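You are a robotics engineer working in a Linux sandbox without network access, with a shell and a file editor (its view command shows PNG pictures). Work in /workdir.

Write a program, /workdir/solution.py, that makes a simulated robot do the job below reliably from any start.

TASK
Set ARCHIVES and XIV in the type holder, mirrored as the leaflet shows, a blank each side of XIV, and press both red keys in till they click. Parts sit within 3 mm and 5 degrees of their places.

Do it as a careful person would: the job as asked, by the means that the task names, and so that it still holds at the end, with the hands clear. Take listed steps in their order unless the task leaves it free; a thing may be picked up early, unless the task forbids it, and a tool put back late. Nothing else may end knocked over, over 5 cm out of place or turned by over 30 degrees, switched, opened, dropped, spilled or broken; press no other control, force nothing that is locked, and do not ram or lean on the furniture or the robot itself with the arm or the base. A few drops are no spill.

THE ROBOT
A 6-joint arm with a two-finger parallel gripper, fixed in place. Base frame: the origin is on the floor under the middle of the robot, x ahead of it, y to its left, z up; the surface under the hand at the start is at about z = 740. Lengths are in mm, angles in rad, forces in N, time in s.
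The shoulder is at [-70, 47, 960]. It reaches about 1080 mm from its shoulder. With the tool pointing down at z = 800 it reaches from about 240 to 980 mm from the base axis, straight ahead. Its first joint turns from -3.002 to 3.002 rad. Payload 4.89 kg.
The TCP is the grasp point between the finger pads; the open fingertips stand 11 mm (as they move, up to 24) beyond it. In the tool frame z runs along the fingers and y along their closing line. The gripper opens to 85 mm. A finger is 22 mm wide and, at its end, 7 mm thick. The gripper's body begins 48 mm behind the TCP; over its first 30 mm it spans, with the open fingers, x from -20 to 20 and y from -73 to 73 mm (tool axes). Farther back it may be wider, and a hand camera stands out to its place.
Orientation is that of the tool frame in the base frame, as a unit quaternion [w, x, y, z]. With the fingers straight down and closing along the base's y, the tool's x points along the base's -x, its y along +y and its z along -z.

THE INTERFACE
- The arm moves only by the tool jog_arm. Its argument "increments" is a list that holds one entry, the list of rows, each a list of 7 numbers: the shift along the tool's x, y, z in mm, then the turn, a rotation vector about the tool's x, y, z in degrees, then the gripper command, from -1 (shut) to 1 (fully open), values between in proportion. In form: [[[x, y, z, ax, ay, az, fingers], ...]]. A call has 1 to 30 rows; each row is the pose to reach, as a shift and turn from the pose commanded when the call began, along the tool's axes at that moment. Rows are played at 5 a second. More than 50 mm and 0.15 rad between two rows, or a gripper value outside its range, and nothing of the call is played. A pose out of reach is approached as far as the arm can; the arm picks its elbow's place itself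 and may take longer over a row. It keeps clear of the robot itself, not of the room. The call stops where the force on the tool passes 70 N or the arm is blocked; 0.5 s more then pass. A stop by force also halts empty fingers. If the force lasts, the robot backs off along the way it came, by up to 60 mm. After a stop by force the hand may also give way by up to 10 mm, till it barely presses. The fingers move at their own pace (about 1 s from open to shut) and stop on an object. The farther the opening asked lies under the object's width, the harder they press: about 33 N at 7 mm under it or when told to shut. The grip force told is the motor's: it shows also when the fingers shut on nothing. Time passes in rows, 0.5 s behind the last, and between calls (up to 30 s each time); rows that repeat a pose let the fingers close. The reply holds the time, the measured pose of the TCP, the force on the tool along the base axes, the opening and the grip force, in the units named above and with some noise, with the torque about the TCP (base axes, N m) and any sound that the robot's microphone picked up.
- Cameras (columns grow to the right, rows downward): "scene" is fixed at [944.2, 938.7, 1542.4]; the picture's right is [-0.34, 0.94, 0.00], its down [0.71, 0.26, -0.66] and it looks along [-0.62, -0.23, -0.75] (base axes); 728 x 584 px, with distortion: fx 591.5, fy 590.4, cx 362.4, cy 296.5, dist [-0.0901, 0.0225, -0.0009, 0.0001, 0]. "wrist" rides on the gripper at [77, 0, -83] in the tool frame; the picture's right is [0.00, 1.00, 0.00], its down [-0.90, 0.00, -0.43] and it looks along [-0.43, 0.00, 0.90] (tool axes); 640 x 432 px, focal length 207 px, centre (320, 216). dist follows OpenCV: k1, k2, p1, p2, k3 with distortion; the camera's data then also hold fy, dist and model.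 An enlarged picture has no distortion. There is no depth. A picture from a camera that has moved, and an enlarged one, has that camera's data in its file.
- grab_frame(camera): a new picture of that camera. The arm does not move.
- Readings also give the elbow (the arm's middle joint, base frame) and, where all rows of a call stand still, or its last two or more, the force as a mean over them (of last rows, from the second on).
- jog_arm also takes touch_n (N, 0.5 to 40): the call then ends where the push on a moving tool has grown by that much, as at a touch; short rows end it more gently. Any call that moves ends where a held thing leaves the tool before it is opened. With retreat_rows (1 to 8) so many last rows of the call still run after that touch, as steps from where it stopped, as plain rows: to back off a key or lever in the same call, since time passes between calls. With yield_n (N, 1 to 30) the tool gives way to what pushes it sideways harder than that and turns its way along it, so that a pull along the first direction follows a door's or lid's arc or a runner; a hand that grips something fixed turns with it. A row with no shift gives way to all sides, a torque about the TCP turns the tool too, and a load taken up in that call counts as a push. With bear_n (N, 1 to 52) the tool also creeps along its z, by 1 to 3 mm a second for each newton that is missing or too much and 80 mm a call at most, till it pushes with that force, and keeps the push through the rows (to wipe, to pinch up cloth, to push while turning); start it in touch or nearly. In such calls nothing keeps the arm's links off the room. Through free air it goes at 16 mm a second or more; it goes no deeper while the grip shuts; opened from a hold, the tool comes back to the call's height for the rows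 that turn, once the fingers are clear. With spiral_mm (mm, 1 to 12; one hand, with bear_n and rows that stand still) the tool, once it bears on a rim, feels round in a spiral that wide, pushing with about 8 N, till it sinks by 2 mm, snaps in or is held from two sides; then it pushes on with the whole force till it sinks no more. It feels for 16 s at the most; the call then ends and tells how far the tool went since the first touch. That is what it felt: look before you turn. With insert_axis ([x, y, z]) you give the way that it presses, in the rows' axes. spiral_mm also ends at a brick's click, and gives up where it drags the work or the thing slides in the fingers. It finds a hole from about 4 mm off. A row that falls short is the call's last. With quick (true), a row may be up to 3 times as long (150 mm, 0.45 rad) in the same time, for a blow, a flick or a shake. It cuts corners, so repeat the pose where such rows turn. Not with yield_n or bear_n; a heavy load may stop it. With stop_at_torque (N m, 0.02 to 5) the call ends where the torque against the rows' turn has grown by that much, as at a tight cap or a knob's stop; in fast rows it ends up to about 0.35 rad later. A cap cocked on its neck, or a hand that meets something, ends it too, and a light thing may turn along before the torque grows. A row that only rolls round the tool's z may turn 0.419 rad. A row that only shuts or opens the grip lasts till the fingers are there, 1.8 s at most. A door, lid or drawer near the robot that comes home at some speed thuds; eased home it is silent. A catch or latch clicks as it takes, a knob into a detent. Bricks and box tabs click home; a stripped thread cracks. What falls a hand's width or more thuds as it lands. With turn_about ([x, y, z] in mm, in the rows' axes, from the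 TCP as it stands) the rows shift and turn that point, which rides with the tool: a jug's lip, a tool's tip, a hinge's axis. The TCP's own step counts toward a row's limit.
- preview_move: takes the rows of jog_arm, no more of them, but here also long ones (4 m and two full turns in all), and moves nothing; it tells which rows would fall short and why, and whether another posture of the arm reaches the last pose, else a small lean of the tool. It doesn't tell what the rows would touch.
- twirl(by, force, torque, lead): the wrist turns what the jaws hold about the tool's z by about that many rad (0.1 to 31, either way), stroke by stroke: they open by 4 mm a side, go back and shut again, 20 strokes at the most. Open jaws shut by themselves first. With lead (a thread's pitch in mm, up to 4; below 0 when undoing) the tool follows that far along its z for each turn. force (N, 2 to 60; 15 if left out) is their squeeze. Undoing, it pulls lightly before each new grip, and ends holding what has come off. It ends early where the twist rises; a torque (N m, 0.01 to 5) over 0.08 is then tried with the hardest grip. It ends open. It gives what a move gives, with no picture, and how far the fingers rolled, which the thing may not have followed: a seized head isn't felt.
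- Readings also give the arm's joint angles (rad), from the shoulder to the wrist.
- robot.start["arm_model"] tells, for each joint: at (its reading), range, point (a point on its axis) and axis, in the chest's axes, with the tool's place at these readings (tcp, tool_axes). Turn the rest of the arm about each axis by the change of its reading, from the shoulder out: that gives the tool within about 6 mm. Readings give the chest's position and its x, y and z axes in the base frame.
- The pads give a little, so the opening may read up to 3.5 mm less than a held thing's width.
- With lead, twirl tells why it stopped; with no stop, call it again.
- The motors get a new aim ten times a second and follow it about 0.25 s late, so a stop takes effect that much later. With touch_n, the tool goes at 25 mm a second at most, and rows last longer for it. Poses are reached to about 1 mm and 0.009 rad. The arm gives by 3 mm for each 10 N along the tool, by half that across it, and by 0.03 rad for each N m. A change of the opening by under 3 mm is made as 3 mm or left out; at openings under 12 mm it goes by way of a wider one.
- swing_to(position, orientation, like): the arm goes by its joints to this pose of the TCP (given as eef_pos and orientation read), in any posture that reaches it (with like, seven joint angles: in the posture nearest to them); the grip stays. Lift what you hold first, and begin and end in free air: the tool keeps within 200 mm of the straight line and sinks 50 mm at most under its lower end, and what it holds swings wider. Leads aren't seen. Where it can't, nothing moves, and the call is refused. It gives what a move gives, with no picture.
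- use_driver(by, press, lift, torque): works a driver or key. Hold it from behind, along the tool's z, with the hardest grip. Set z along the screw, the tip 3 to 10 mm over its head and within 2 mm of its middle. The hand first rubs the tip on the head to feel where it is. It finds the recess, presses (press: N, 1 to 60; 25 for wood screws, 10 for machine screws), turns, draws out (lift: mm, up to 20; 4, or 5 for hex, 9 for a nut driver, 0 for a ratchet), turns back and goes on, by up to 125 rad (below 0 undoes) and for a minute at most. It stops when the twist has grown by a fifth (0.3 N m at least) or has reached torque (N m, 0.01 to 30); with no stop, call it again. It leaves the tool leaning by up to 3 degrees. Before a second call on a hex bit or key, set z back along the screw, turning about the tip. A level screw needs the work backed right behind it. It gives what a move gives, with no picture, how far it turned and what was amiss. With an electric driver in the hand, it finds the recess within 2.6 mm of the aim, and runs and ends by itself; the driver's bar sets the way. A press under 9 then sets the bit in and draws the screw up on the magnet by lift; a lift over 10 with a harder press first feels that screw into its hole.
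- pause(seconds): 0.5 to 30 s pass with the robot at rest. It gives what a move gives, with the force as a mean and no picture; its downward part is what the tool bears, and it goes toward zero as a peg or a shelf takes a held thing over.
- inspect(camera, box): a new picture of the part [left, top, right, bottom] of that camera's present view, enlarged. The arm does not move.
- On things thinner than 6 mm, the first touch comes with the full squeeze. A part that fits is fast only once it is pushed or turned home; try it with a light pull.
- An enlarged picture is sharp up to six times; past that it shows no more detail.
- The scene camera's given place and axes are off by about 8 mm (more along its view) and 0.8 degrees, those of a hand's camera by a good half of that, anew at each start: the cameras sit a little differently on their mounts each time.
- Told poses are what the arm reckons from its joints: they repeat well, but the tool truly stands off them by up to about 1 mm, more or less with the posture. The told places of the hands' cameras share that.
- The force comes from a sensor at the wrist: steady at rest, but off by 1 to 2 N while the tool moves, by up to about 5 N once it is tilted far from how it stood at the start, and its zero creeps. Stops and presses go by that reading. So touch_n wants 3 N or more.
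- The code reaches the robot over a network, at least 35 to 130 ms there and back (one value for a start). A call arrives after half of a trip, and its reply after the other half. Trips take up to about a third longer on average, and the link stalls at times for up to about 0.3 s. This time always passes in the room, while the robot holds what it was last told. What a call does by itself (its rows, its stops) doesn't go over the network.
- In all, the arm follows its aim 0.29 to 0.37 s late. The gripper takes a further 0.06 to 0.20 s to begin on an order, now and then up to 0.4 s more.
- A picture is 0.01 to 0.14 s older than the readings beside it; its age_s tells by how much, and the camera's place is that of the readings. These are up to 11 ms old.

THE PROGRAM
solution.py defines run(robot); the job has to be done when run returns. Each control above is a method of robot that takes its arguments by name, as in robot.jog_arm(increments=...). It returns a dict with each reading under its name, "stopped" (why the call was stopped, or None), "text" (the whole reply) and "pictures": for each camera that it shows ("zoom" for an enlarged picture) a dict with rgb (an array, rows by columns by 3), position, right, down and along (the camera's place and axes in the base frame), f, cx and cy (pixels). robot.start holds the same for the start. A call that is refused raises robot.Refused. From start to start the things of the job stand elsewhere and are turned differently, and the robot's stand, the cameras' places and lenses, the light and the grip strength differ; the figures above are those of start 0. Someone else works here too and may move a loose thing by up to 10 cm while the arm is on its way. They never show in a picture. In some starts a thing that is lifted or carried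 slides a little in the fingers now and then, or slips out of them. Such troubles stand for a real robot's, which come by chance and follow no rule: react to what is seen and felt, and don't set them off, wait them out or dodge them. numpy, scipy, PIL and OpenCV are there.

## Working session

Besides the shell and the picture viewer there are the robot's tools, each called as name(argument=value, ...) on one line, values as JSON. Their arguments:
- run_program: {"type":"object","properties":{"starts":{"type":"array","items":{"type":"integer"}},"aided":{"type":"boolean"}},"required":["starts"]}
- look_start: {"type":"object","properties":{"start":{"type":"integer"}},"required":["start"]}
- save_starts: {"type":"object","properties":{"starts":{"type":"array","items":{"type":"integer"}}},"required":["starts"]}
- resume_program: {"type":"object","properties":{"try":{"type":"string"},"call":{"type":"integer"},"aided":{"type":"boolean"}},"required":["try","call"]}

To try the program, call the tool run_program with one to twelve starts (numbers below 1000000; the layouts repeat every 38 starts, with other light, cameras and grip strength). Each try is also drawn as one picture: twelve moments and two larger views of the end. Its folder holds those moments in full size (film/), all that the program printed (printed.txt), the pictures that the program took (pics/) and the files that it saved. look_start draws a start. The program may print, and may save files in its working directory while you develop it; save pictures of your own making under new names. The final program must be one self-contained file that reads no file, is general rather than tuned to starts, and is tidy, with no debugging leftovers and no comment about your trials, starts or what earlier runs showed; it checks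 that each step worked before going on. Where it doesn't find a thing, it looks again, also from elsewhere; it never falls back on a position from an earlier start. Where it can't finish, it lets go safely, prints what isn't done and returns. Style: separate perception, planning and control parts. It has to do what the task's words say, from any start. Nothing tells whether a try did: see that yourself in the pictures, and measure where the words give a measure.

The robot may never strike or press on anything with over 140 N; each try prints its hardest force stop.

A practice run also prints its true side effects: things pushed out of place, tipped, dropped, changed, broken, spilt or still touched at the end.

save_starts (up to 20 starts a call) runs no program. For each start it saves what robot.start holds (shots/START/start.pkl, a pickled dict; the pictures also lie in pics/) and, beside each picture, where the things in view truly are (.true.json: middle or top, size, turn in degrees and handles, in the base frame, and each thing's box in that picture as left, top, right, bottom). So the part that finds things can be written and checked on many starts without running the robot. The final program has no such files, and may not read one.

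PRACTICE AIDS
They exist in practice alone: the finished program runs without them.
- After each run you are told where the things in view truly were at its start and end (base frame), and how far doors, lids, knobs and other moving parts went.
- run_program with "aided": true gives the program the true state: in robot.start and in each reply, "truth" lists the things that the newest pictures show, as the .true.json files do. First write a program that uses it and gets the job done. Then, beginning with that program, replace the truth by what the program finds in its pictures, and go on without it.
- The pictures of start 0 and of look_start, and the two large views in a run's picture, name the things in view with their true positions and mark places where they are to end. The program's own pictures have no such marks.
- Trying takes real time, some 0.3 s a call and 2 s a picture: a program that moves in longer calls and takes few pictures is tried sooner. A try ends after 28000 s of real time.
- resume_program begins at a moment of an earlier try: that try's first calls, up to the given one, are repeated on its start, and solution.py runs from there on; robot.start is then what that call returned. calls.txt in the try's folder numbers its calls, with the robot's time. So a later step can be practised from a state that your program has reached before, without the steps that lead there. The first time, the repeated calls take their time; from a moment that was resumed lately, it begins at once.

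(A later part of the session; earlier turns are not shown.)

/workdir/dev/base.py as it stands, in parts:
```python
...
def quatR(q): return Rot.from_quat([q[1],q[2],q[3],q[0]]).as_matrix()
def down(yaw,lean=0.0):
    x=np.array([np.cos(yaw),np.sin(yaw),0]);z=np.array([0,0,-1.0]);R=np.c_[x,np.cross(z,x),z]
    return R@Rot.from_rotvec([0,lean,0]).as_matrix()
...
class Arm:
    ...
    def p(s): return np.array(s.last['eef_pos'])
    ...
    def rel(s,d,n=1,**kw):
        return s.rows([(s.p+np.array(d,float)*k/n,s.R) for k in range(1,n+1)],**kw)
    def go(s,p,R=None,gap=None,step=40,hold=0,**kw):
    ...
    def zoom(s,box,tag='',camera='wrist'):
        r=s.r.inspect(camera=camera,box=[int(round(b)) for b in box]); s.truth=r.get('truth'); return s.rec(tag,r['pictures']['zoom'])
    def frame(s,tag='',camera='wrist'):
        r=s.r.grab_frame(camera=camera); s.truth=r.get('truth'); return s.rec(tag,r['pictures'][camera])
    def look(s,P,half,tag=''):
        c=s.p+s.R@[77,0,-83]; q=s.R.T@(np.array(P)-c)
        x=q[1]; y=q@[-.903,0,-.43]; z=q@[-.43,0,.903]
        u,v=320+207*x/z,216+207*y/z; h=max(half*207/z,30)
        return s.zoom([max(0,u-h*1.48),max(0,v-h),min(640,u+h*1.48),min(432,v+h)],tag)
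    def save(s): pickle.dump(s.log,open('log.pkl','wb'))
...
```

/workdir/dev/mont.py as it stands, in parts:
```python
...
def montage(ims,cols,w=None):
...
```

View /workdir/dev/m.png

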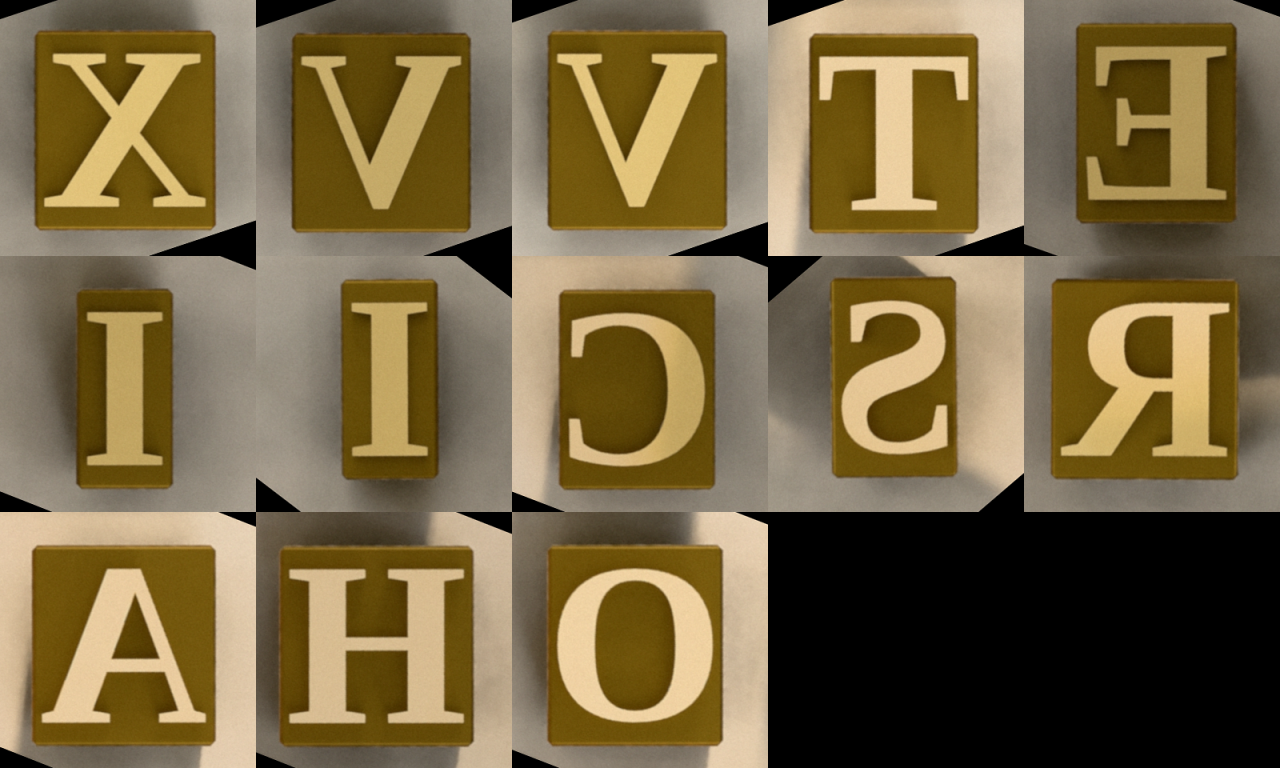

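```bash
cd /workdir; cat > solution.py <<'EOF'
import sys; sys.path.insert(0,'/workdir/dev')
from base import *
def tip(g): return 11+np.sqrt(57.5**2-(g/2-5.7)**2)-44
def run(robot):
    a=Arm(robot)
    def show(t):
        r=a.last; print(t,r['eef_pos'],'F',r['force'],'T',r['wrist_torque'],'gap',r['finger_gap'],r['grasp_force'],r['stopped'],[l for l in r['text'].split('\n') if 'sound' in l.lower() or 'click' in l.lower() or 'touch' in l.lower()])
    hy=np.radians(102.75); H=np.array([391.9,767.3,758.]); HR=Rot.from_euler('z',hy).as_matrix()
    def hp(x,y,z): return np.r_[(H+HR@[x,y,0])[:2],z]
    def loc(): return (HR.T@(a.p-H)).round(1)
    a.go([250,680,1000],down(np.pi))
    R=down(np.pi*0.62,0.0); a.go([330,600,880],R)
    a.look([307,453,809],45,'leaf'); a.zoom([250,100,450,260],'hand','scene')
    a.go([500,660,880],down(np.pi)); R=down(np.pi)
    a.go([655,575.8,830],R,gap=34); a.zoom([240,170,400,290],'hover')
    a.go([655,575.8,757+24],R,step=15); show('down')
    a.go(a.p,gap=0,hold=3); show('closed'); a.zoom([260,190,380,280],'grip')
    a.go([655,600,830]); a.zoom([260,190,380,280],'held'); show('lift')
    R=down(hy); a.go(hp(60,24.6,830),R); a.go(hp(60,24.6,758+12+24+4),R,step=15); a.zoom([240,170,400,290],'over'); show('over'); print(loc())
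    a.rel([0,0,-25],5,touch_n=4); show('floor'); print(loc())
    a.rel([0,0,2.5]); show('up'); print(loc())
    for d in (1,-1):
        for k in range(3):
            a.rel(HR@[0,d*0.8,0],hold=2); show('side'); print(loc())
        a.go(hp(60,24.6,a.p[2]))
    a.rel(HR@[30,0,0],6,touch_n=4); show('end'); print(loc())
    a.rel(HR@[2,0,0],hold=2); show('more'); print(loc())
    a.rel(HR@[2,0,0],hold=2); show('more'); print(loc())
    a.rel(HR@[-2,0,0],hold=2); show('less'); print(loc())
    a.go(a.p,gap=34,hold=2); show('open'); a.rel([0,0,50],3); a.zoom([240,150,400,270],'placed')
    a.go([300,720,860],down(np.pi))
    R=down(np.radians(60+180)); a.go([195,638.8,830],R); a.zoom([240,170,400,290],'khover')
    a.go([195,638.8,749+24],step=15); a.go(a.p,gap=0,hold=3); show('key')
    a.go([195,638.8,830]); R=down(np.radians(180)); a.go([170,790,830],R); a.go([170,790,775],step=15); a.rel([0,0,-10],3,touch_n=4); show('set')
    a.go(a.p,gap=36,hold=2); a.rel([0,0,50],3)
    # nose now points along +x; camera on the head side
    K=np.array([170,790,740.])
    R=down(np.pi,-np.radians(30)); print(R.round(2))
    T=K+[3,0,7.5]; a.go(T-24*R[:,2]+[0,0,40],R); a.zoom([240,170,400,290],'k30'); a.go(T-24*R[:,2],R,step=10); show('k30')
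    a.go(a.p,gap=0,hold=3); show('k30 shut'); a.frame('s','scene')
    R2=down(np.pi,np.radians(60)); a.rel([0,0,40],2); T2=K+[0,0,11]
    a.go(T2-24*R2[:,2]+[0,0,40],R2); a.go(T2-24*R2[:,2]+[0,0,6],R2,step=10); a.rel([0,0,-10],3,touch_n=4); show('k60'); print(a.last['joint angles']);a.frame('s','scene'); a.zoom([240,170,400,290],'k60')
    a.go(a.p,gap=36,hold=2); a.rel(-40*R2[:,2]+[0,0,10],3)
    R=down(np.pi); a.go(K+[0,0,95],R); a.zoom([240,170,400,290],'kup')
    a.go(K+[0,0,19+24],step=15); a.go(a.p,gap=0,hold=3); show('kup shut'); a.zoom([260,190,380,280],'kheld')
    a.rel([0,0,50],2); R=down(hy); a.go(hp(-81.7,24.6,835),R); a.go(hp(-81.7,24.6,758+19+24+4),step=15); a.zoom([240,170,400,290],'kover'); print(loc())
    a.rel([0,0,-25],5,touch_n=4); show('kfloor'); print(loc())
    a.go(a.p,gap=34,hold=2); a.rel([0,0,30],2); a.zoom([240,170,400,290],'kin'); a.go(a.p,gap=0,hold=3)
    a.rel([0,0,-30],6,touch_n=4); show('ktop'); print(loc())
    for k in range(12):
        a.rel([0,0,-1.2],hold=2); show('press'); 
        if abs(a.last['force'][2])>50: break
    a.rel([0,0,50],3); a.go(a.p,gap=60); a.zoom([240,150,400,270],'kdone')
    a.save()
EOF
```

```text
(no output)
```

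run_program(starts=[0], aided=true)

```text
start 0: the program ran to its end; ended at 122 s after 86 calls; force stops 0; side effects: none; picture: runs/008_start0/film.png
truly, at the start (base frame, mm): type holder middle [392.0, 766.0, 749.0], turned 103.0 degrees; letter a type middle [720.0, 575.0, 757.0], turned 180.0 degrees; letter r type middle [672.0, 688.0, 757.0], turned -104.0 degrees; letter c type middle [655.0, 575.0, 757.0], turned 180.0 degrees; letter h type middle [720.0, 630.0, 757.0], turned 180.0 degrees; letter i type middle [623.0, 675.0, 757.0], turned 16.0 degrees; letter v type middle [162.0, 575.0, 757.0], turned 180.0 degrees; letter e type middle [571.0, 570.0, 757.0], turned -2.0 degrees; letter s type middle [679.0, 641.0, 757.0], turned -62.0 degrees; blank spacer middle [185.0, 685.0, 755.0], turned 180.0 degrees; letter x type middle [54.0, 575.0, 757.0], turned 180.0 degrees; letter i type middle [590.0, 630.0, 757.0], turned 180.0 degrees; letter v type middle [108.0, 575.0, 757.0], turned 180.0 degrees; blank spacer middle [57.0, 689.0, 755.0], turned -26.0 degrees; red locking key middle [195.0, 638.0, 753.0], turned 60.0 degrees; red locking key middle [67.0, 637.0, 753.0], turned -57.0 degrees
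truly, at the end (base frame, mm): type holder middle [392.0, 766.0, 749.0], turned 103.0 degrees; letter a type middle [720.0, 575.0, 757.0], turned 180.0 degrees; letter r type middle [672.0, 688.0, 757.0], turned -104.0 degrees; letter c type middle [353.0, 829.0, 760.0], turned 103.0 degrees; letter h type middle [720.0, 630.0, 757.0], turned 180.0 degrees; letter i type middle [623.0, 675.0, 757.0], turned 16.0 degrees; letter v type middle [162.0, 575.0, 757.0], turned 180.0 degrees; letter e type middle [571.0, 570.0, 757.0], turned -2.0 degrees; letter s type middle [679.0, 641.0, 757.0], turned -62.0 degrees; blank spacer middle [185.0, 685.0, 755.0], turned 180.0 degrees; letter i type middle [590.0, 630.0, 757.0], turned 180.0 degrees; letter v type middle [108.0, 575.0, 757.0], turned 180.0 degrees; blank spacer middle [57.0, 689.0, 755.0], turned -26.0 degrees; red locking key middle [386.0, 680.0, 762.0], turned -77.0 degrees; red locking key middle [67.0, 637.0, 753.0], turned -57.0 degrees; letter t type middle [216.0, 575.0, 757.0], turned 180.0 degrees
.9 32.8 None []
set [170.1, 790.4, 768.5] F [-0.2, 0.9, 0.5] T [-0.12, -0.04, -0.01] gap 24.9 33.0 stopped in row 3: the force on the tool changed by as much as was asked; the commanded pose now lies on the row's line, as far along as the tool got []
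[[-0.87  0.    0.5 ]
 [ 0.    1.   -0.  ]
 [-0.5   0.   -0.87]]
k30 [160.7, 789.3, 768.0] F [-0.1, 1.2, -0.1] T [-0.15, -0.01, -0.07] gap 35.7 0.1 None []
k30 shut [161.7, 789.6, 768.3] F [0.1, 1.1, 0.0] T [-0.15, 0.04, -0.07] gap 24.9 32.5 None []
k60 [190.7, 789.8, 762.5] F [-1.6, -0.3, 1.1] T [0.04, -0.14, -0.13] gap 24.9 32.4 stopped in row 3: the force on the tool changed by as much as was asked; the commanded pose now lies on the row's line, as far along as the tool got []
[1.007, 1.278, 0.0, 0.635, 1.166, 0.749, 0.668]
kup shut [170.4, 790.1, 783.0] F [0.1, 0.7, 0.7] T [-0.07, 0.02, 0.0] gap 24.9 32.7 None []
[-81.4  24.7  47.3]
kfloor [385.5, 681.3, 790.9] F [0.3, -1.5, -1.0] T [-0.15, 0.03, 0.01] gap 24.9 32.8 stopped in row 5: the force on the tool changed by as much as was asked; the commanded pose now lies on the row's line, as far along as the tool got []
[-82.5  25.2  32.9]
ktop [385.5, 682.3, 800.7] F [0.5, 0.5, 1.0] T [-0.05, 0.05, 0.0] gap 0.0 25.3 stopped in row 6: the force on the tool changed by as much as was asked; the commanded pose now lies on the row's line, as far along as the tool got []
[-81.5  25.   42.7]
press [385.5, 682.3, 800.7] F [0.3, 0.2, 2.7] T [-0.03, 0.05, 0.0] gap 0.0 22.9 None []
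press [385.5, 682.4, 800.7] F [0.0, -0.1, 4.7] T [-0.07, 0.07, 0.0] gap 0.0 22.5 None []
press [385.5, 682.4, 800.7] F [-0.8, -1.4, 8.6] T [-0.07, 0.06, 0.02] gap 0.0 23.4 None []
press [385.5, 682.4, 800.7] F [-1.1, -1.8, 10.8] T [-0.1, 0.07, 0.01] gap 0.0 22.6 None []
press [385.5, 682.4, 800.7] F [-1.3, -2.3, 12.6] T [-0.11, 0.1, -0.01] gap 0.0 23.0 None []
press [385.6, 682.4, 800.7] F [-1.6, -3.0, 14.7] T [-0.12, 0.09, -0.01] gap 0.0 22.9 None []
press [385.7, 682.3, 800.6] F [-1.4, -3.7, 16.7] T [-0.12, 0.17, 0.01] gap 0.0 23.0 None []
press [385.7, 682.3, 800.6] F [-2.7, -4.4, 20.4] T [-0.17, 0.13, 0.0] gap 0.0 23.3 None []
press [385.8, 682.3, 800.6] F [-3.0, -4.7, 22.6] T [-0.22, 0.13, 0.0] gap 0.0 23.0 None []
press [385.8, 682.3, 800.6] F [-3.1, -5.4, 24.7] T [-0.19, 0.16, -0.01] gap 0.0 23.2 None []
press [385.8, 682.3, 800.6] F [-3.6, -5.6, 26.7] T [-0.25, 0.15, -0.01] gap 0.0 23.6 None []
press [385.9, 682.3, 800.6] F [-3.9, -6.2, 28.6] T [-0.26, 0.16, -0.01] gap 0.0 22.7 None []
```

```bash
cd /workdir; head -36 runs/008_start0/printed.txt | sed 's/: the force on the tool changed.*got//' | cut -c1-130; grep -il "sound\|click" -r runs/008_start0 --include=*.txt; python3 - <<'EOF'
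import pickle,sys,cv2
sys.path.insert(0,'dev'); from mont import montage
L=pickle.load(open('runs/008_start0/log.pkl','rb'))
print([l['tag'] for l in L])
ims=[cv2.resize(l['pic']['rgb'][:,:,::-1],(480,324),interpolation=cv2.INTER_AREA) for l in L if l['tag'] not in('leaf','khover')]
cv2.imwrite('dev/m.png',montage(ims,4,440))
EOF
```

```text
down [656.3, 576.2, 785.5] F [0.3, 0.6, 0.4] T [-0.09, 0.03, 0.0] gap 34.5 0.0 None []
closed [655.4, 577.3, 785.6] F [0.0, -0.1, 1.2] T [-0.04, 0.02, 0.0] gap 25.2 33.1 None []
lift [654.9, 598.8, 825.4] F [0.3, 0.2, -1.1] T [-0.03, 0.04, -0.01] gap 25.2 32.8 None []
over [353.3, 821.4, 798.5] F [0.2, 0.7, -0.6] T [-0.1, 0.03, 0.0] gap 25.2 32.8 None []
[61.3 25.7 40.5]
floor [353.6, 821.3, 789.0] F [-0.1, 0.5, 0.9] T [-0.02, -0.01, 0.0] gap 25.2 32.8 stopped in row 4 []
[61.1 25.4 31. ]
up [353.5, 821.1, 791.4] F [0.4, 0.3, -0.9] T [-0.04, 0.06, 0.0] gap 25.2 32.6 None []
[60.9 25.6 33.4]
side [353.3, 821.0, 790.9] F [2.9, 1.2, -1.0] T [-0.05, -0.02, -0.03] gap 25.2 33.1 None []
[60.9 25.8 32.9]
side [353.3, 821.0, 790.9] F [3.0, 0.7, -0.9] T [0.01, -0.01, -0.03] gap 25.2 32.5 None []
[60.9 25.8 32.9]
side [353.2, 820.8, 791.4] F [5.1, 0.0, -1.2] T [0.0, -0.17, -0.04] gap 25.2 33.0 None []
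[60.7 25.9 33.4]
side [353.4, 820.8, 791.1] F [0.8, 0.3, -0.5] T [0.01, -0.03, -0.01] gap 25.2 32.4 None []
[60.7 25.7 33.1]
side [353.4, 820.8, 791.0] F [0.5, 0.2, -0.5] T [0.02, -0.03, -0.01] gap 25.2 32.2 None []
[60.7 25.7 33. ]
side [354.4, 820.5, 791.0] F [-2.4, 0.7, -1.6] T [-0.1, 0.1, -0.01] gap 25.2 32.5 None []
[60.2 24.8 33. ]
end [352.9, 827.1, 791.0] F [-1.8, 0.9, -0.6] T [-0.14, 0.06, -0.02] gap 25.2 32.9 stopped in row 4 []
[66.9 24.8 33. ]
more [352.5, 828.3, 791.2] F [-3.0, -0.6, -1.3] T [-0.11, 0.1, -0.04] gap 25.2 32.9 None []
[68.2 25.  33.2]
more [352.1, 829.7, 791.3] F [-2.6, -1.4, -0.6] T [-0.09, 0.1, -0.05] gap 25.2 32.9 None []
[69.6 25.  33.3]
less [352.5, 829.1, 791.0] F [-3.5, 0.8, -1.2] T [-0.06, 0.13, -0.03] gap 25.2 32.8 None []
[69.  24.8 33. ]
open [353.6, 829.3, 790.9] F [0.1, 0.9, -0.1] T [-0.13, 0.01, 0.0] gap 34.5 0.2 None []
key [195.3, 638.6, 773.5] F [0.0, 0.7, 0.4] T [-0.08, 0.0, 0.0] gap 24.9 32.8 None []
set [170.1, 790.4, 768.5] F [-0.2, 0.9, 0.5] T [-0.12, -0.04, -0.01] gap 24.9 33.0 stopped in row 3 []
[[-0.87  0.    0.5 ]
 [ 0.    1.   -0.  ]
 [-0.5   0.   -0.87]]
k30 [160.7, 789.3, 768.0] F [-0.1, 1.2, -0.1] T [-0.15, -0.01, -0.07] gap 35.7 0.1 None []
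['leaf', 'hand', 'hover', 'grip', 'held', 'over', 'placed', 'khover', 'k30', 's', 's', 'k60', 'kup', 'kheld', 'kover', 'kin', 'kdone']
```

View /workdir/dev/m.png

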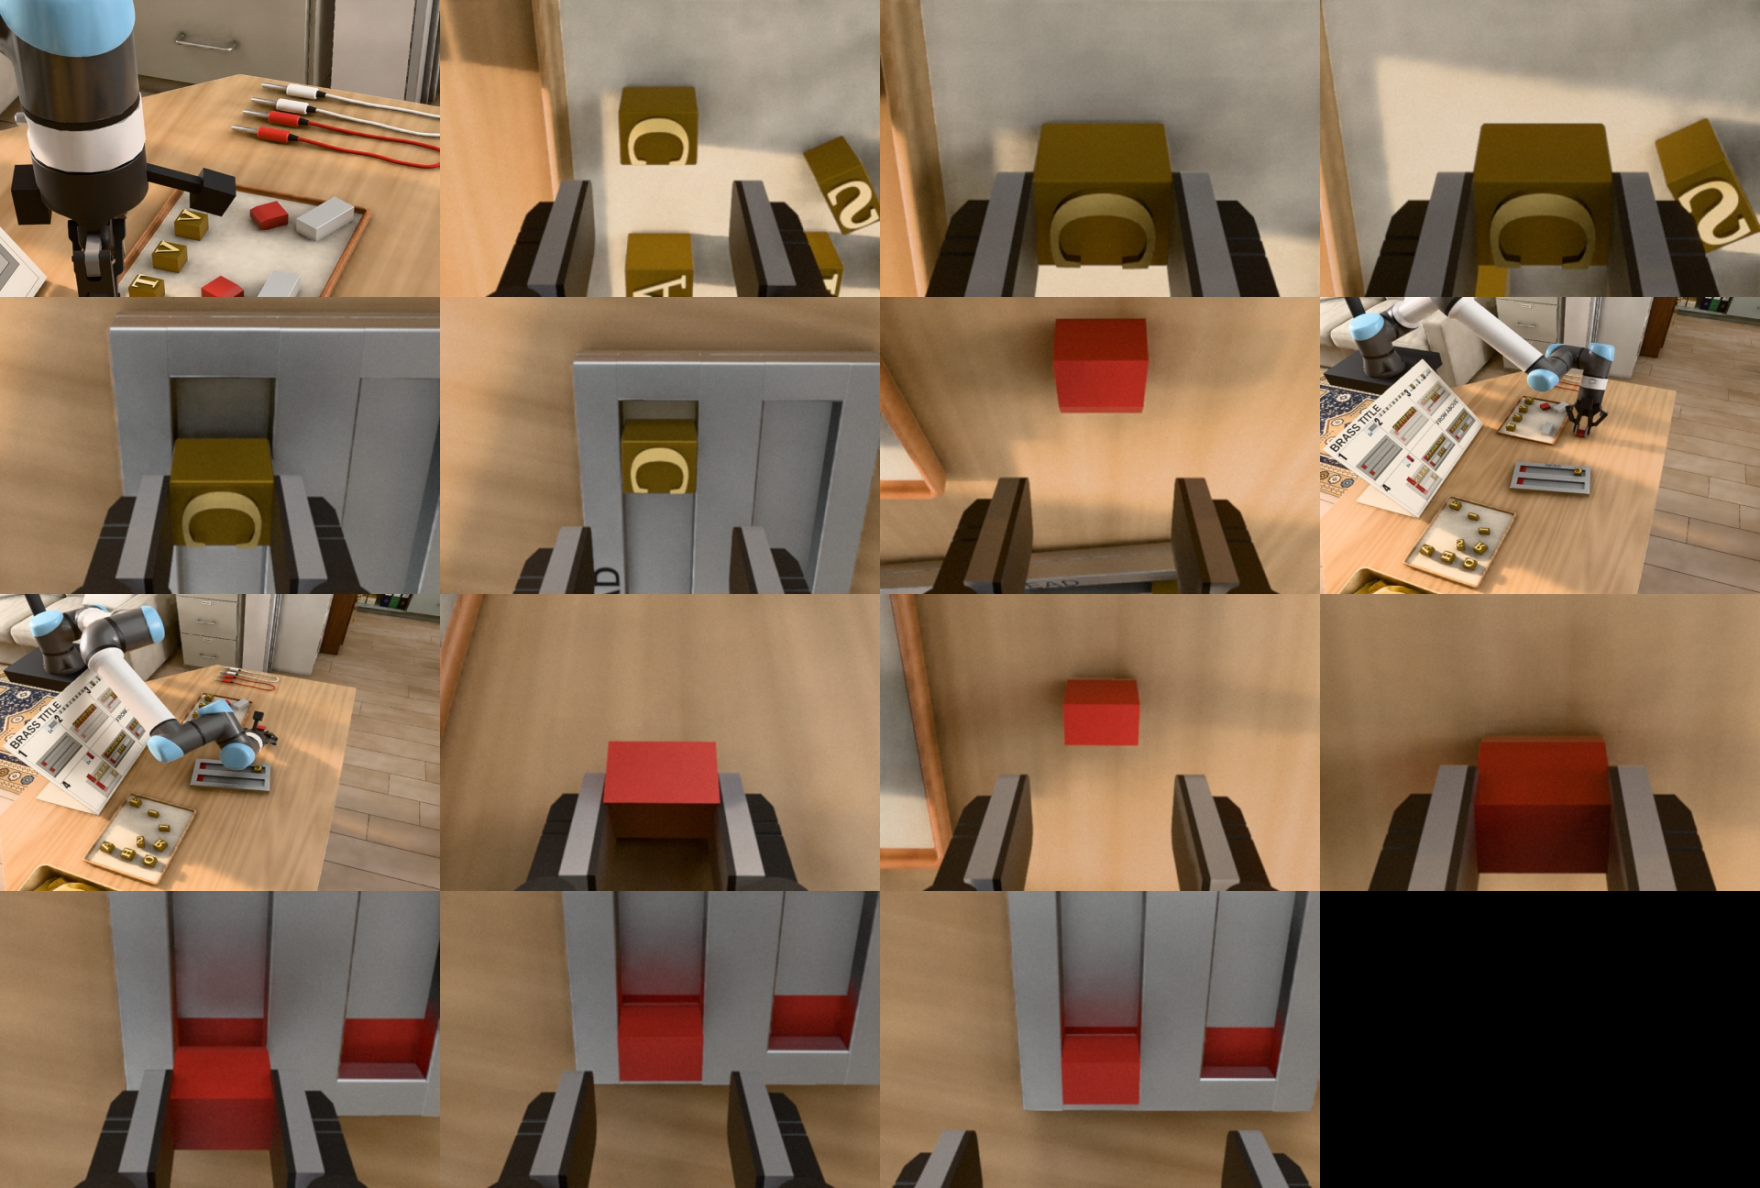

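```bash
cd /workdir; python3 - <<'EOF'
import pickle,sys,cv2,numpy as np
sys.path.insert(0,'dev'); from base import *
L=pickle.load(open('runs/008_start0/log.pkl','rb'))
for l in L:
    if l['tag'] in('s','hand'): continue
    r=l['read']; R=quatR(r['orientation']); p=l['pic']
    Rc=np.c_[p['right'],p['down'],p['along']]
    print(l['tag'],r['eef_pos'],r['time_s'],(R.T@(p['position']-r['eef_pos'])).round(1),(R.T@Rc[:,2]).round(4),r['joint angles'])
EOF
sed -n '8,16p;66,86p' runs/008_start0/calls.txt | tr '\n' ';'
cat > solution.py <<'EOF'
import sys; sys.path.insert(0,'/workdir/dev')
from base import *
def run(robot):
    a=Arm(robot); a.g=-1
    def show(t):
        r=a.last; print(t,r['eef_pos'],'F',r['force'],r['stopped'],[k for k in r if k not in robot.start],[l for l in r['text'].split('\n') if 'sound' in l.lower() or 'click' in l.lower()])
    for k in range(8):
        a.rel([0,0,-2],hold=2); show('press')
        if abs(a.last['force'][2])>55: break
    a.rel([0,0,50],3)
EOF
```

```text
leaf [330.3, 600.7, 879.9] 4.8 [ 77.3   0.7 -83. ] [-0.4302  0.0019  0.9027] [0.942, 0.522, 0.0, 1.602, 2.122, 1.571, 2.136]
hover [654.8, 576.6, 828.9] 9.7 [ 76.4   0.9 -82.3] [-0.4328  0.0019  0.9015] [0.606, 0.962, 0.0, 0.951, 1.911, 1.564, 0.607]
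grip [655.4, 577.3, 785.6] 13.5 [ 76.1   1.2 -83. ] [-0.431   0.0013  0.9024] [0.609, 1.007, 0.0, 0.984, 1.998, 1.574, 0.609]
held [654.9, 598.8, 825.4] 14.8 [ 76.1   0.4 -83.2] [-0.4293  0.0038  0.9031] [0.63, 1.009, 0.0, 0.871, 1.88, 1.574, 0.632]
over [353.3, 821.4, 798.5] 21.3 [ 77.3   1.1 -82.8] [-0.4291  0.0025  0.9033] [1.073, 1.124, 0.0, 0.714, 1.84, 1.569, 2.417]
placed [353.5, 828.5, 841.3] 43.1 [ 77.9   1.3 -83. ] [-0.4288  0.0013  0.9034] [1.077, 1.117, 0.0, 0.616, 1.731, 1.567, 2.423]
khover [195.0, 639.0, 829.5] 48.9 [ 75.7   0.  -83.2] [-4.308e-01  8.000e-04  9.024e-01] [1.157, 0.579, 0.0, 1.663, 2.243, 1.574, 0.106]
k30 [161.2, 790.6, 808.4] 64.4 [ 76.1   0.8 -82.8] [-0.43    0.0028  0.9028] [1.424, 0.939, 0.0, 1.169, 2.192, 2.087, 1.408]
k60 [190.7, 789.8, 762.5] 76.6 [ 76.3   0.8 -83.6] [-0.4297  0.0011  0.9029] [1.007, 1.278, 0.0, 0.635, 1.166, 0.749, 0.668]
kup [170.6, 790.0, 835.3] 83.2 [ 76.4   0.9 -83.1] [-0.4303  0.0025  0.9027] [1.264, 0.874, 0.0, 1.101, 1.977, 1.571, 1.264]
kheld [170.4, 790.1, 783.0] 86.9 [ 76.1   0.9 -83.1] [-0.4294  0.002   0.9031] [1.264, 0.935, 0.0, 1.133, 2.068, 1.571, 1.262]
kover [385.8, 682.5, 805.3] 92.7 [ 77.8   0.9 -83.1] [-0.4292  0.0012  0.9032] [0.948, 0.817, 0.0, 1.3, 2.115, 1.573, 2.293]
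kin [385.6, 682.3, 822.3] 97.2 [ 77.7   0.8 -82.9] [-0.4292  0.002   0.9032] [0.949, 0.796, 0.0, 1.29, 2.084, 1.574, 2.295]
kdone [385.5, 682.1, 836.9] 121.5 [ 77.6   1.  -82.6] [-4.287e-01 -4.000e-04  9.035e-01] [0.948, 0.777, 0.0, 1.283, 2.059, 1.574, 2.295]
8 11.5 s jog_arm;9 13.5 s jog_arm;10 13.6 s inspect;11 14.8 s jog_arm;12 15.1 s inspect;13 19.0 s jog_arm;14 21.3 s jog_arm;15 21.4 s inspect;16 22.9 s jog_arm;66 94.4 s jog_arm;67 96.0 s jog_arm;68 97.2 s jog_arm;69 97.4 s inspect;70 99.3 s jog_arm;71 101.3 s jog_arm;72 102.7 s jog_arm;73 104.1 s jog_arm;74 105.5 s jog_arm;75 106.9 s jog_arm;76 108.3 s jog_arm;77 109.7 s jog_arm;78 111.1 s jog_arm;79 112.5 s jog_arm;80 113.9 s jog_arm;81 115.3 s jog_arm;82 116.7 s jog_arm;83 118.1 s jog_arm;84 119.5 s jog_arm;85 121.5 s jog_arm;86 121.6 s inspect;
```

resume_program(try="runs/008_start0", call=83, aided=true)

```text
start 0: the program ran to its end; ended at 129 s after 8 calls; force stops 0; side effects: none; picture: runs/009_start0/film.png
truly, at the start (base frame, mm): type holder middle [392.0, 766.0, 749.0], turned 103.0 degrees; letter a type middle [720.0, 575.0, 757.0], turned 180.0 degrees; letter r type middle [672.0, 688.0, 757.0], turned -104.0 degrees; letter c type middle [655.0, 575.0, 757.0], turned 180.0 degrees; letter h type middle [720.0, 630.0, 757.0], turned 180.0 degrees; letter i type middle [623.0, 675.0, 757.0], turned 16.0 degrees; letter v type middle [162.0, 575.0, 757.0], turned 180.0 degrees; letter e type middle [571.0, 570.0, 757.0], turned -2.0 degrees; letter s type middle [679.0, 641.0, 757.0], turned -62.0 degrees; blank spacer middle [185.0, 685.0, 755.0], turned 180.0 degrees; letter x type middle [54.0, 575.0, 757.0], turned 180.0 degrees; letter i type middle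 [590.0, 630.0, 757.0], turned 180.0 degrees; letter v type middle [108.0, 575.0, 757.0], turned 180.0 degrees; blank spacer middle [57.0, 689.0, 755.0], turned -26.0 degrees; red locking key middle [195.0, 638.0, 753.0], turned 60.0 degrees; red locking key middle [67.0, 637.0, 753.0], turned -57.0 degrees
truly, at the end (base frame, mm): type holder middle [392.0, 766.0, 749.0], turned 103.0 degrees; letter a type middle [720.0, 575.0, 757.0], turned 180.0 degrees; letter r type middle [672.0, 688.0, 757.0], turned -104.0 degrees; letter c type middle [353.0, 829.0, 760.0], turned 103.0 degrees; letter h type middle [720.0, 630.0, 757.0], turned 180.0 degrees; letter i type middle [623.0, 675.0, 757.0], turned 16.0 degrees; letter v type middle [162.0, 575.0, 757.0], turned 180.0 degrees; letter e type middle [571.0, 570.0, 757.0], turned -2.0 degrees; letter s type middle [679.0, 641.0, 757.0], turned -62.0 degrees; blank spacer middle [185.0, 685.0, 755.0], turned 180.0 degrees; letter i type middle [590.0, 630.0, 757.0], turned 180.0 degrees; letter v type middle [108.0, 575.0, 757.0], turned 180.0 degrees; blank spacer middle [57.0, 689.0, 755.0], turned -26.0 degrees; red locking key middle [386.0, 680.0, 762.0], turned -77.0 degrees; red locking key middle [67.0, 637.0, 753.0], turned -57.0 degrees; letter t type middle [216.0, 575.0, 757.0], turned 180.0 degrees
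press [385.8, 682.0, 800.7] F [-4.4, -7.3, 32.5] None [] []
press [385.8, 682.0, 800.7] F [-5.2, -8.6, 36.4] None [] []
press [385.8, 681.9, 800.7] F [-5.8, -9.1, 40.3] None [] []
press [385.8, 681.9, 800.6] F [-6.7, -10.4, 44.5] None [] []
press [385.8, 681.9, 800.6] F [-7.2, -10.9, 48.6] None [] []
press [385.9, 681.9, 800.6] F [-7.4, -15.1, 52.6] None [] []
press [386.0, 681.8, 800.6] F [-7.9, -16.3, 56.5] None [] []
```

```bash
cd /workdir; cat > dev/chroma.py <<'EOF'
import pickle,sys,cv2,json,numpy as np
sys.path.insert(0,'dev'); from mont import montage
def proj(p,P):
    R=np.c_[p['right'],p['down'],p['along']]; q=(P-p['position'])@R; xy=q[...,:2]/q[...,2:]
    if 'dist' in p:
        k1,k2,p1,p2,k3=p['dist']; r2=np.minimum((xy**2).sum(-1,keepdims=True),1.5); xy=xy*(1+k1*r2+k2*r2**2)
    return xy*[p['f'],p.get('fy',p['f'])]+[p['cx'],p['cy']]
out=[]
for s in (0,1,4,9,22,13):
    d=pickle.load(open(f'shots/{s}/start.pkl','rb')); p=d['pictures']['scene']
    gx,gy=np.meshgrid(np.arange(-300,1200,3.),np.arange(1100,-250,-3.))
    u=(proj(p,np.stack([gx,gy,0*gx+745],-1))-.5).astype(np.float32)
    im=cv2.remap(p['rgb'],u[...,0],u[...,1],cv2.INTER_LINEAR); l=np.log(im.astype(np.float32)+8)
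    out+=[im[:,:,::-1].copy(),np.clip((l[...,0]-l[...,2])*200+40,0,255).astype(np.uint8)]
cv2.imwrite('dev/m.png',montage(out,4,440))
EOF
python3 dev/chroma.py
```

```text
(no output)
```

View /workdir/dev/m.png

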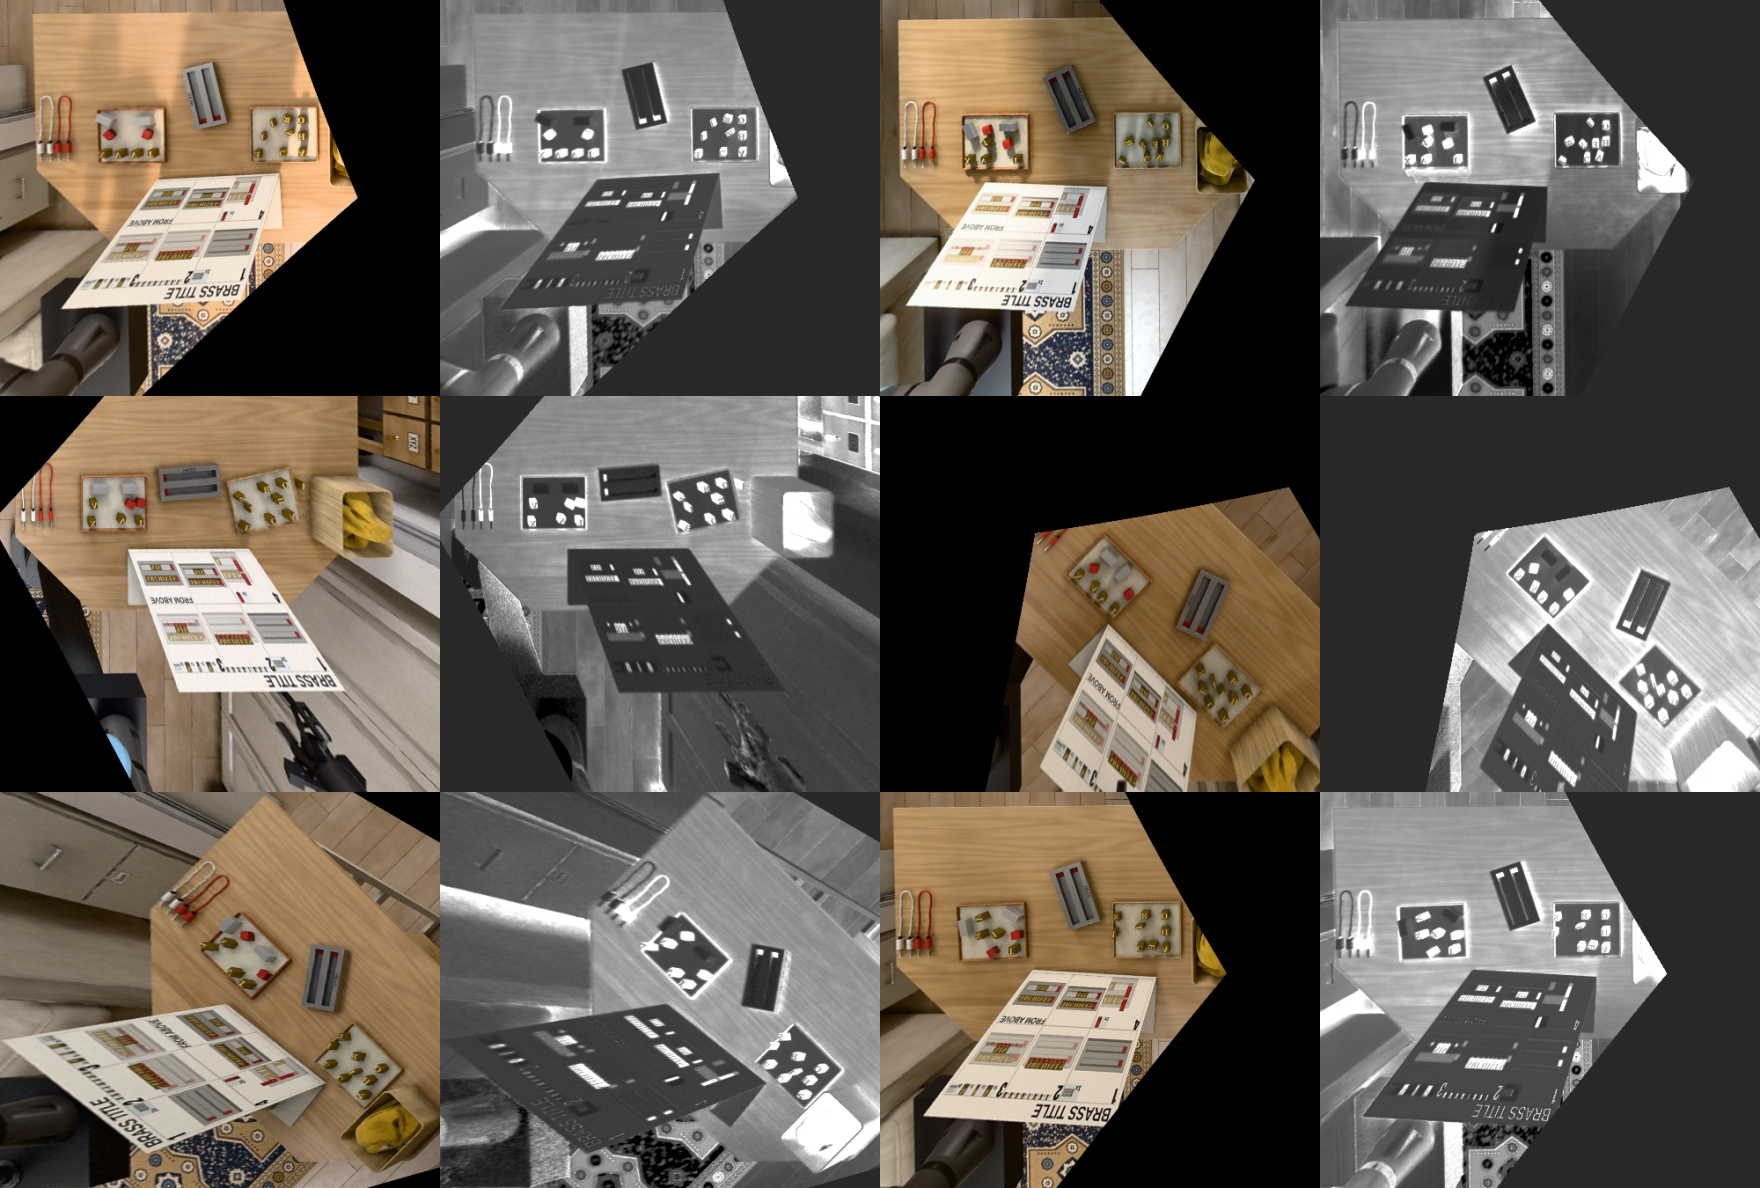

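```bash
cd /workdir; cat > dev/glyphs.py <<'EOF'
from meas import *
he=np.load('dev/he0.npy')[:7]; he[6]=0; he[:6]=[0.13,-1.44,-0.05,*np.radians([-.18,-.36,.04])]
truth=dict(X=(54,575,180),V=(108,575,180),T=(216,575,180),E=(571,570,-2),I=(590,630,180),C=(655,575,180),S=(679,641,-62),R=(672,688,-104),A=(720,575,180),H=(720,630,180),O=(720,685,180))
res=0.05; G={}
def rectify(p,x,y,a,z):
    gx,gy=np.meshgrid(np.arange(-16,16,res)+res/2,np.arange(-16,16,res)+res/2)
    P=np.stack([gx,gy,0*gx],-1)@Rot.from_euler('z',a,degrees=True).as_matrix().T+[x,y,z]
    u=(proj(p,he,P)-.5).astype(np.float32); return cv2.remap(p['rgb'],u[...,0],u[...,1],cv2.INTER_CUBIC,borderMode=cv2.BORDER_REPLICATE).astype(np.float32)
for l in L:
    if l['tag'] in truth:
        x,y,a=truth[l['tag']]; p=l['pic']; y+=1
        for it in range(3):
            im=rectify(p,x,y,a,765.6); m=(cv2.GaussianBlur(im[...,2],(0,0),1.5)<0.5*im[...,1]).astype(np.uint8)
            m=cv2.morphologyEx(m,cv2.MORPH_OPEN,np.ones((7,7)))
            cs,_=cv2.findContours(m,cv2.RETR_EXTERNAL,cv2.CHAIN_APPROX_NONE); c=max(cs,key=lambda c:cv2.contourArea(c)*(cv2.pointPolygonTest(cv2.convexHull(c),(320,320),False)>0))[:,0]*res-16+res/2
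            w,h=np.ptp(c,axis=0); cc=(c.max(0)+c.min(0))/2; d=c-cc
            lines=[]
            for ax,half,oh in ((0,w/2,h/2),(1,h/2,w/2)):
                for sg in(-1,1):
                    k=(sg*d[:,ax]>half-.7)&(abs(d[:,1-ax])<oh-1.5); lines.append(np.polyfit(c[k,1-ax],c[k,ax],1))
            cx=(lines[0][1]+lines[1][1])/2; cy=(lines[2][1]+lines[3][1])/2; da=np.degrees((-lines[0][0]-lines[1][0]+.5*(lines[2][0]+lines[3][0]))/3)
            W,Hh=lines[1][1]-lines[0][1]+res,lines[3][1]-lines[2][1]+res
            x,y=np.array([x,y])+Rot.from_euler('z',a,degrees=True).as_matrix()[:2,:2]@[cx,cy]; a+=da
        im=rectify(p,x,y,a,767.9); b=cv2.GaussianBlur(im[...,1],(0,0),1)
        gx,gy=np.meshgrid(np.arange(-16,16,res),np.arange(-16,16,res)); ins=(abs(gx)<W/2-.5)&(abs(gy)<11)
        lo,hi=np.percentile(b[ins],[20,85]); m=((b>(lo+hi)/2)&ins).astype(np.uint8)
        cs,_=cv2.findContours(m,cv2.RETR_CCOMP,cv2.CHAIN_APPROX_NONE)
        polys=[(cv2.approxPolyDP(c,2.6,True)[:,0]*res-16+res/2) for c in cs if cv2.contourArea(c)>1000]
        G[l['tag']]=(W,polys); allp=np.vstack(polys)
        print(l['tag'],'w %.2f h %.2f'%(W,Hh),round(x,1),round(y,1),round(a,1),allp.min(0).round(2),allp.max(0).round(2),[len(q) for q in polys])
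pickle.dump(G,open('dev/glyphs.pkl','wb'))
l=pickle.load(open('runs/008_start0/log.pkl','rb'))[0]; cv2.imwrite('dev/m.png',l['pic']['rgb'][:,:,::-1])
EOF
python3 dev/glyphs.py
```

```text
X w 22.80 h 25.18 54.4 576.3 180.0 [-10.07  -9.57] [10.08  9.48] [33]
V w 22.54 h 25.15 108.3 576.7 180.1 [-9.92 -9.52] [9.93 9.48] [18]
T w 21.21 h 25.10 216.2 576.8 180.0 [-9.17 -9.52] [9.28 9.58] [21]
E w 20.20 h 25.21 571.6 571.7 -2.0 [-8.67 -9.52] [8.68 9.58] [34]
I w 12.09 h 25.16 590.5 631.7 180.0 [-4.67 -9.57] [4.73 9.58] [17]
C w 19.60 h 25.12 655.4 576.8 180.0 [-8.48 -9.57] [8.48 9.52] [43]
S w 15.75 h 25.19 679.7 642.7 -61.4 [-6.57 -9.57] [6.58 9.52] [53]
R w 23.58 h 25.29 672.9 689.8 -104.4 [-10.37  -9.57] [10.48  9.52] [29, 10]
A w 23.08 h 25.23 720.6 576.9 179.9 [-10.17  -9.57] [10.28  9.63] [18, 5]
H w 24.47 h 25.31 721.0 631.9 180.0 [-10.82  -9.57] [10.98  9.63] [37]
O w 22.06 h 25.35 720.7 686.8 179.9 [-9.62 -9.62] [9.68 9.58] [30, 23]
```

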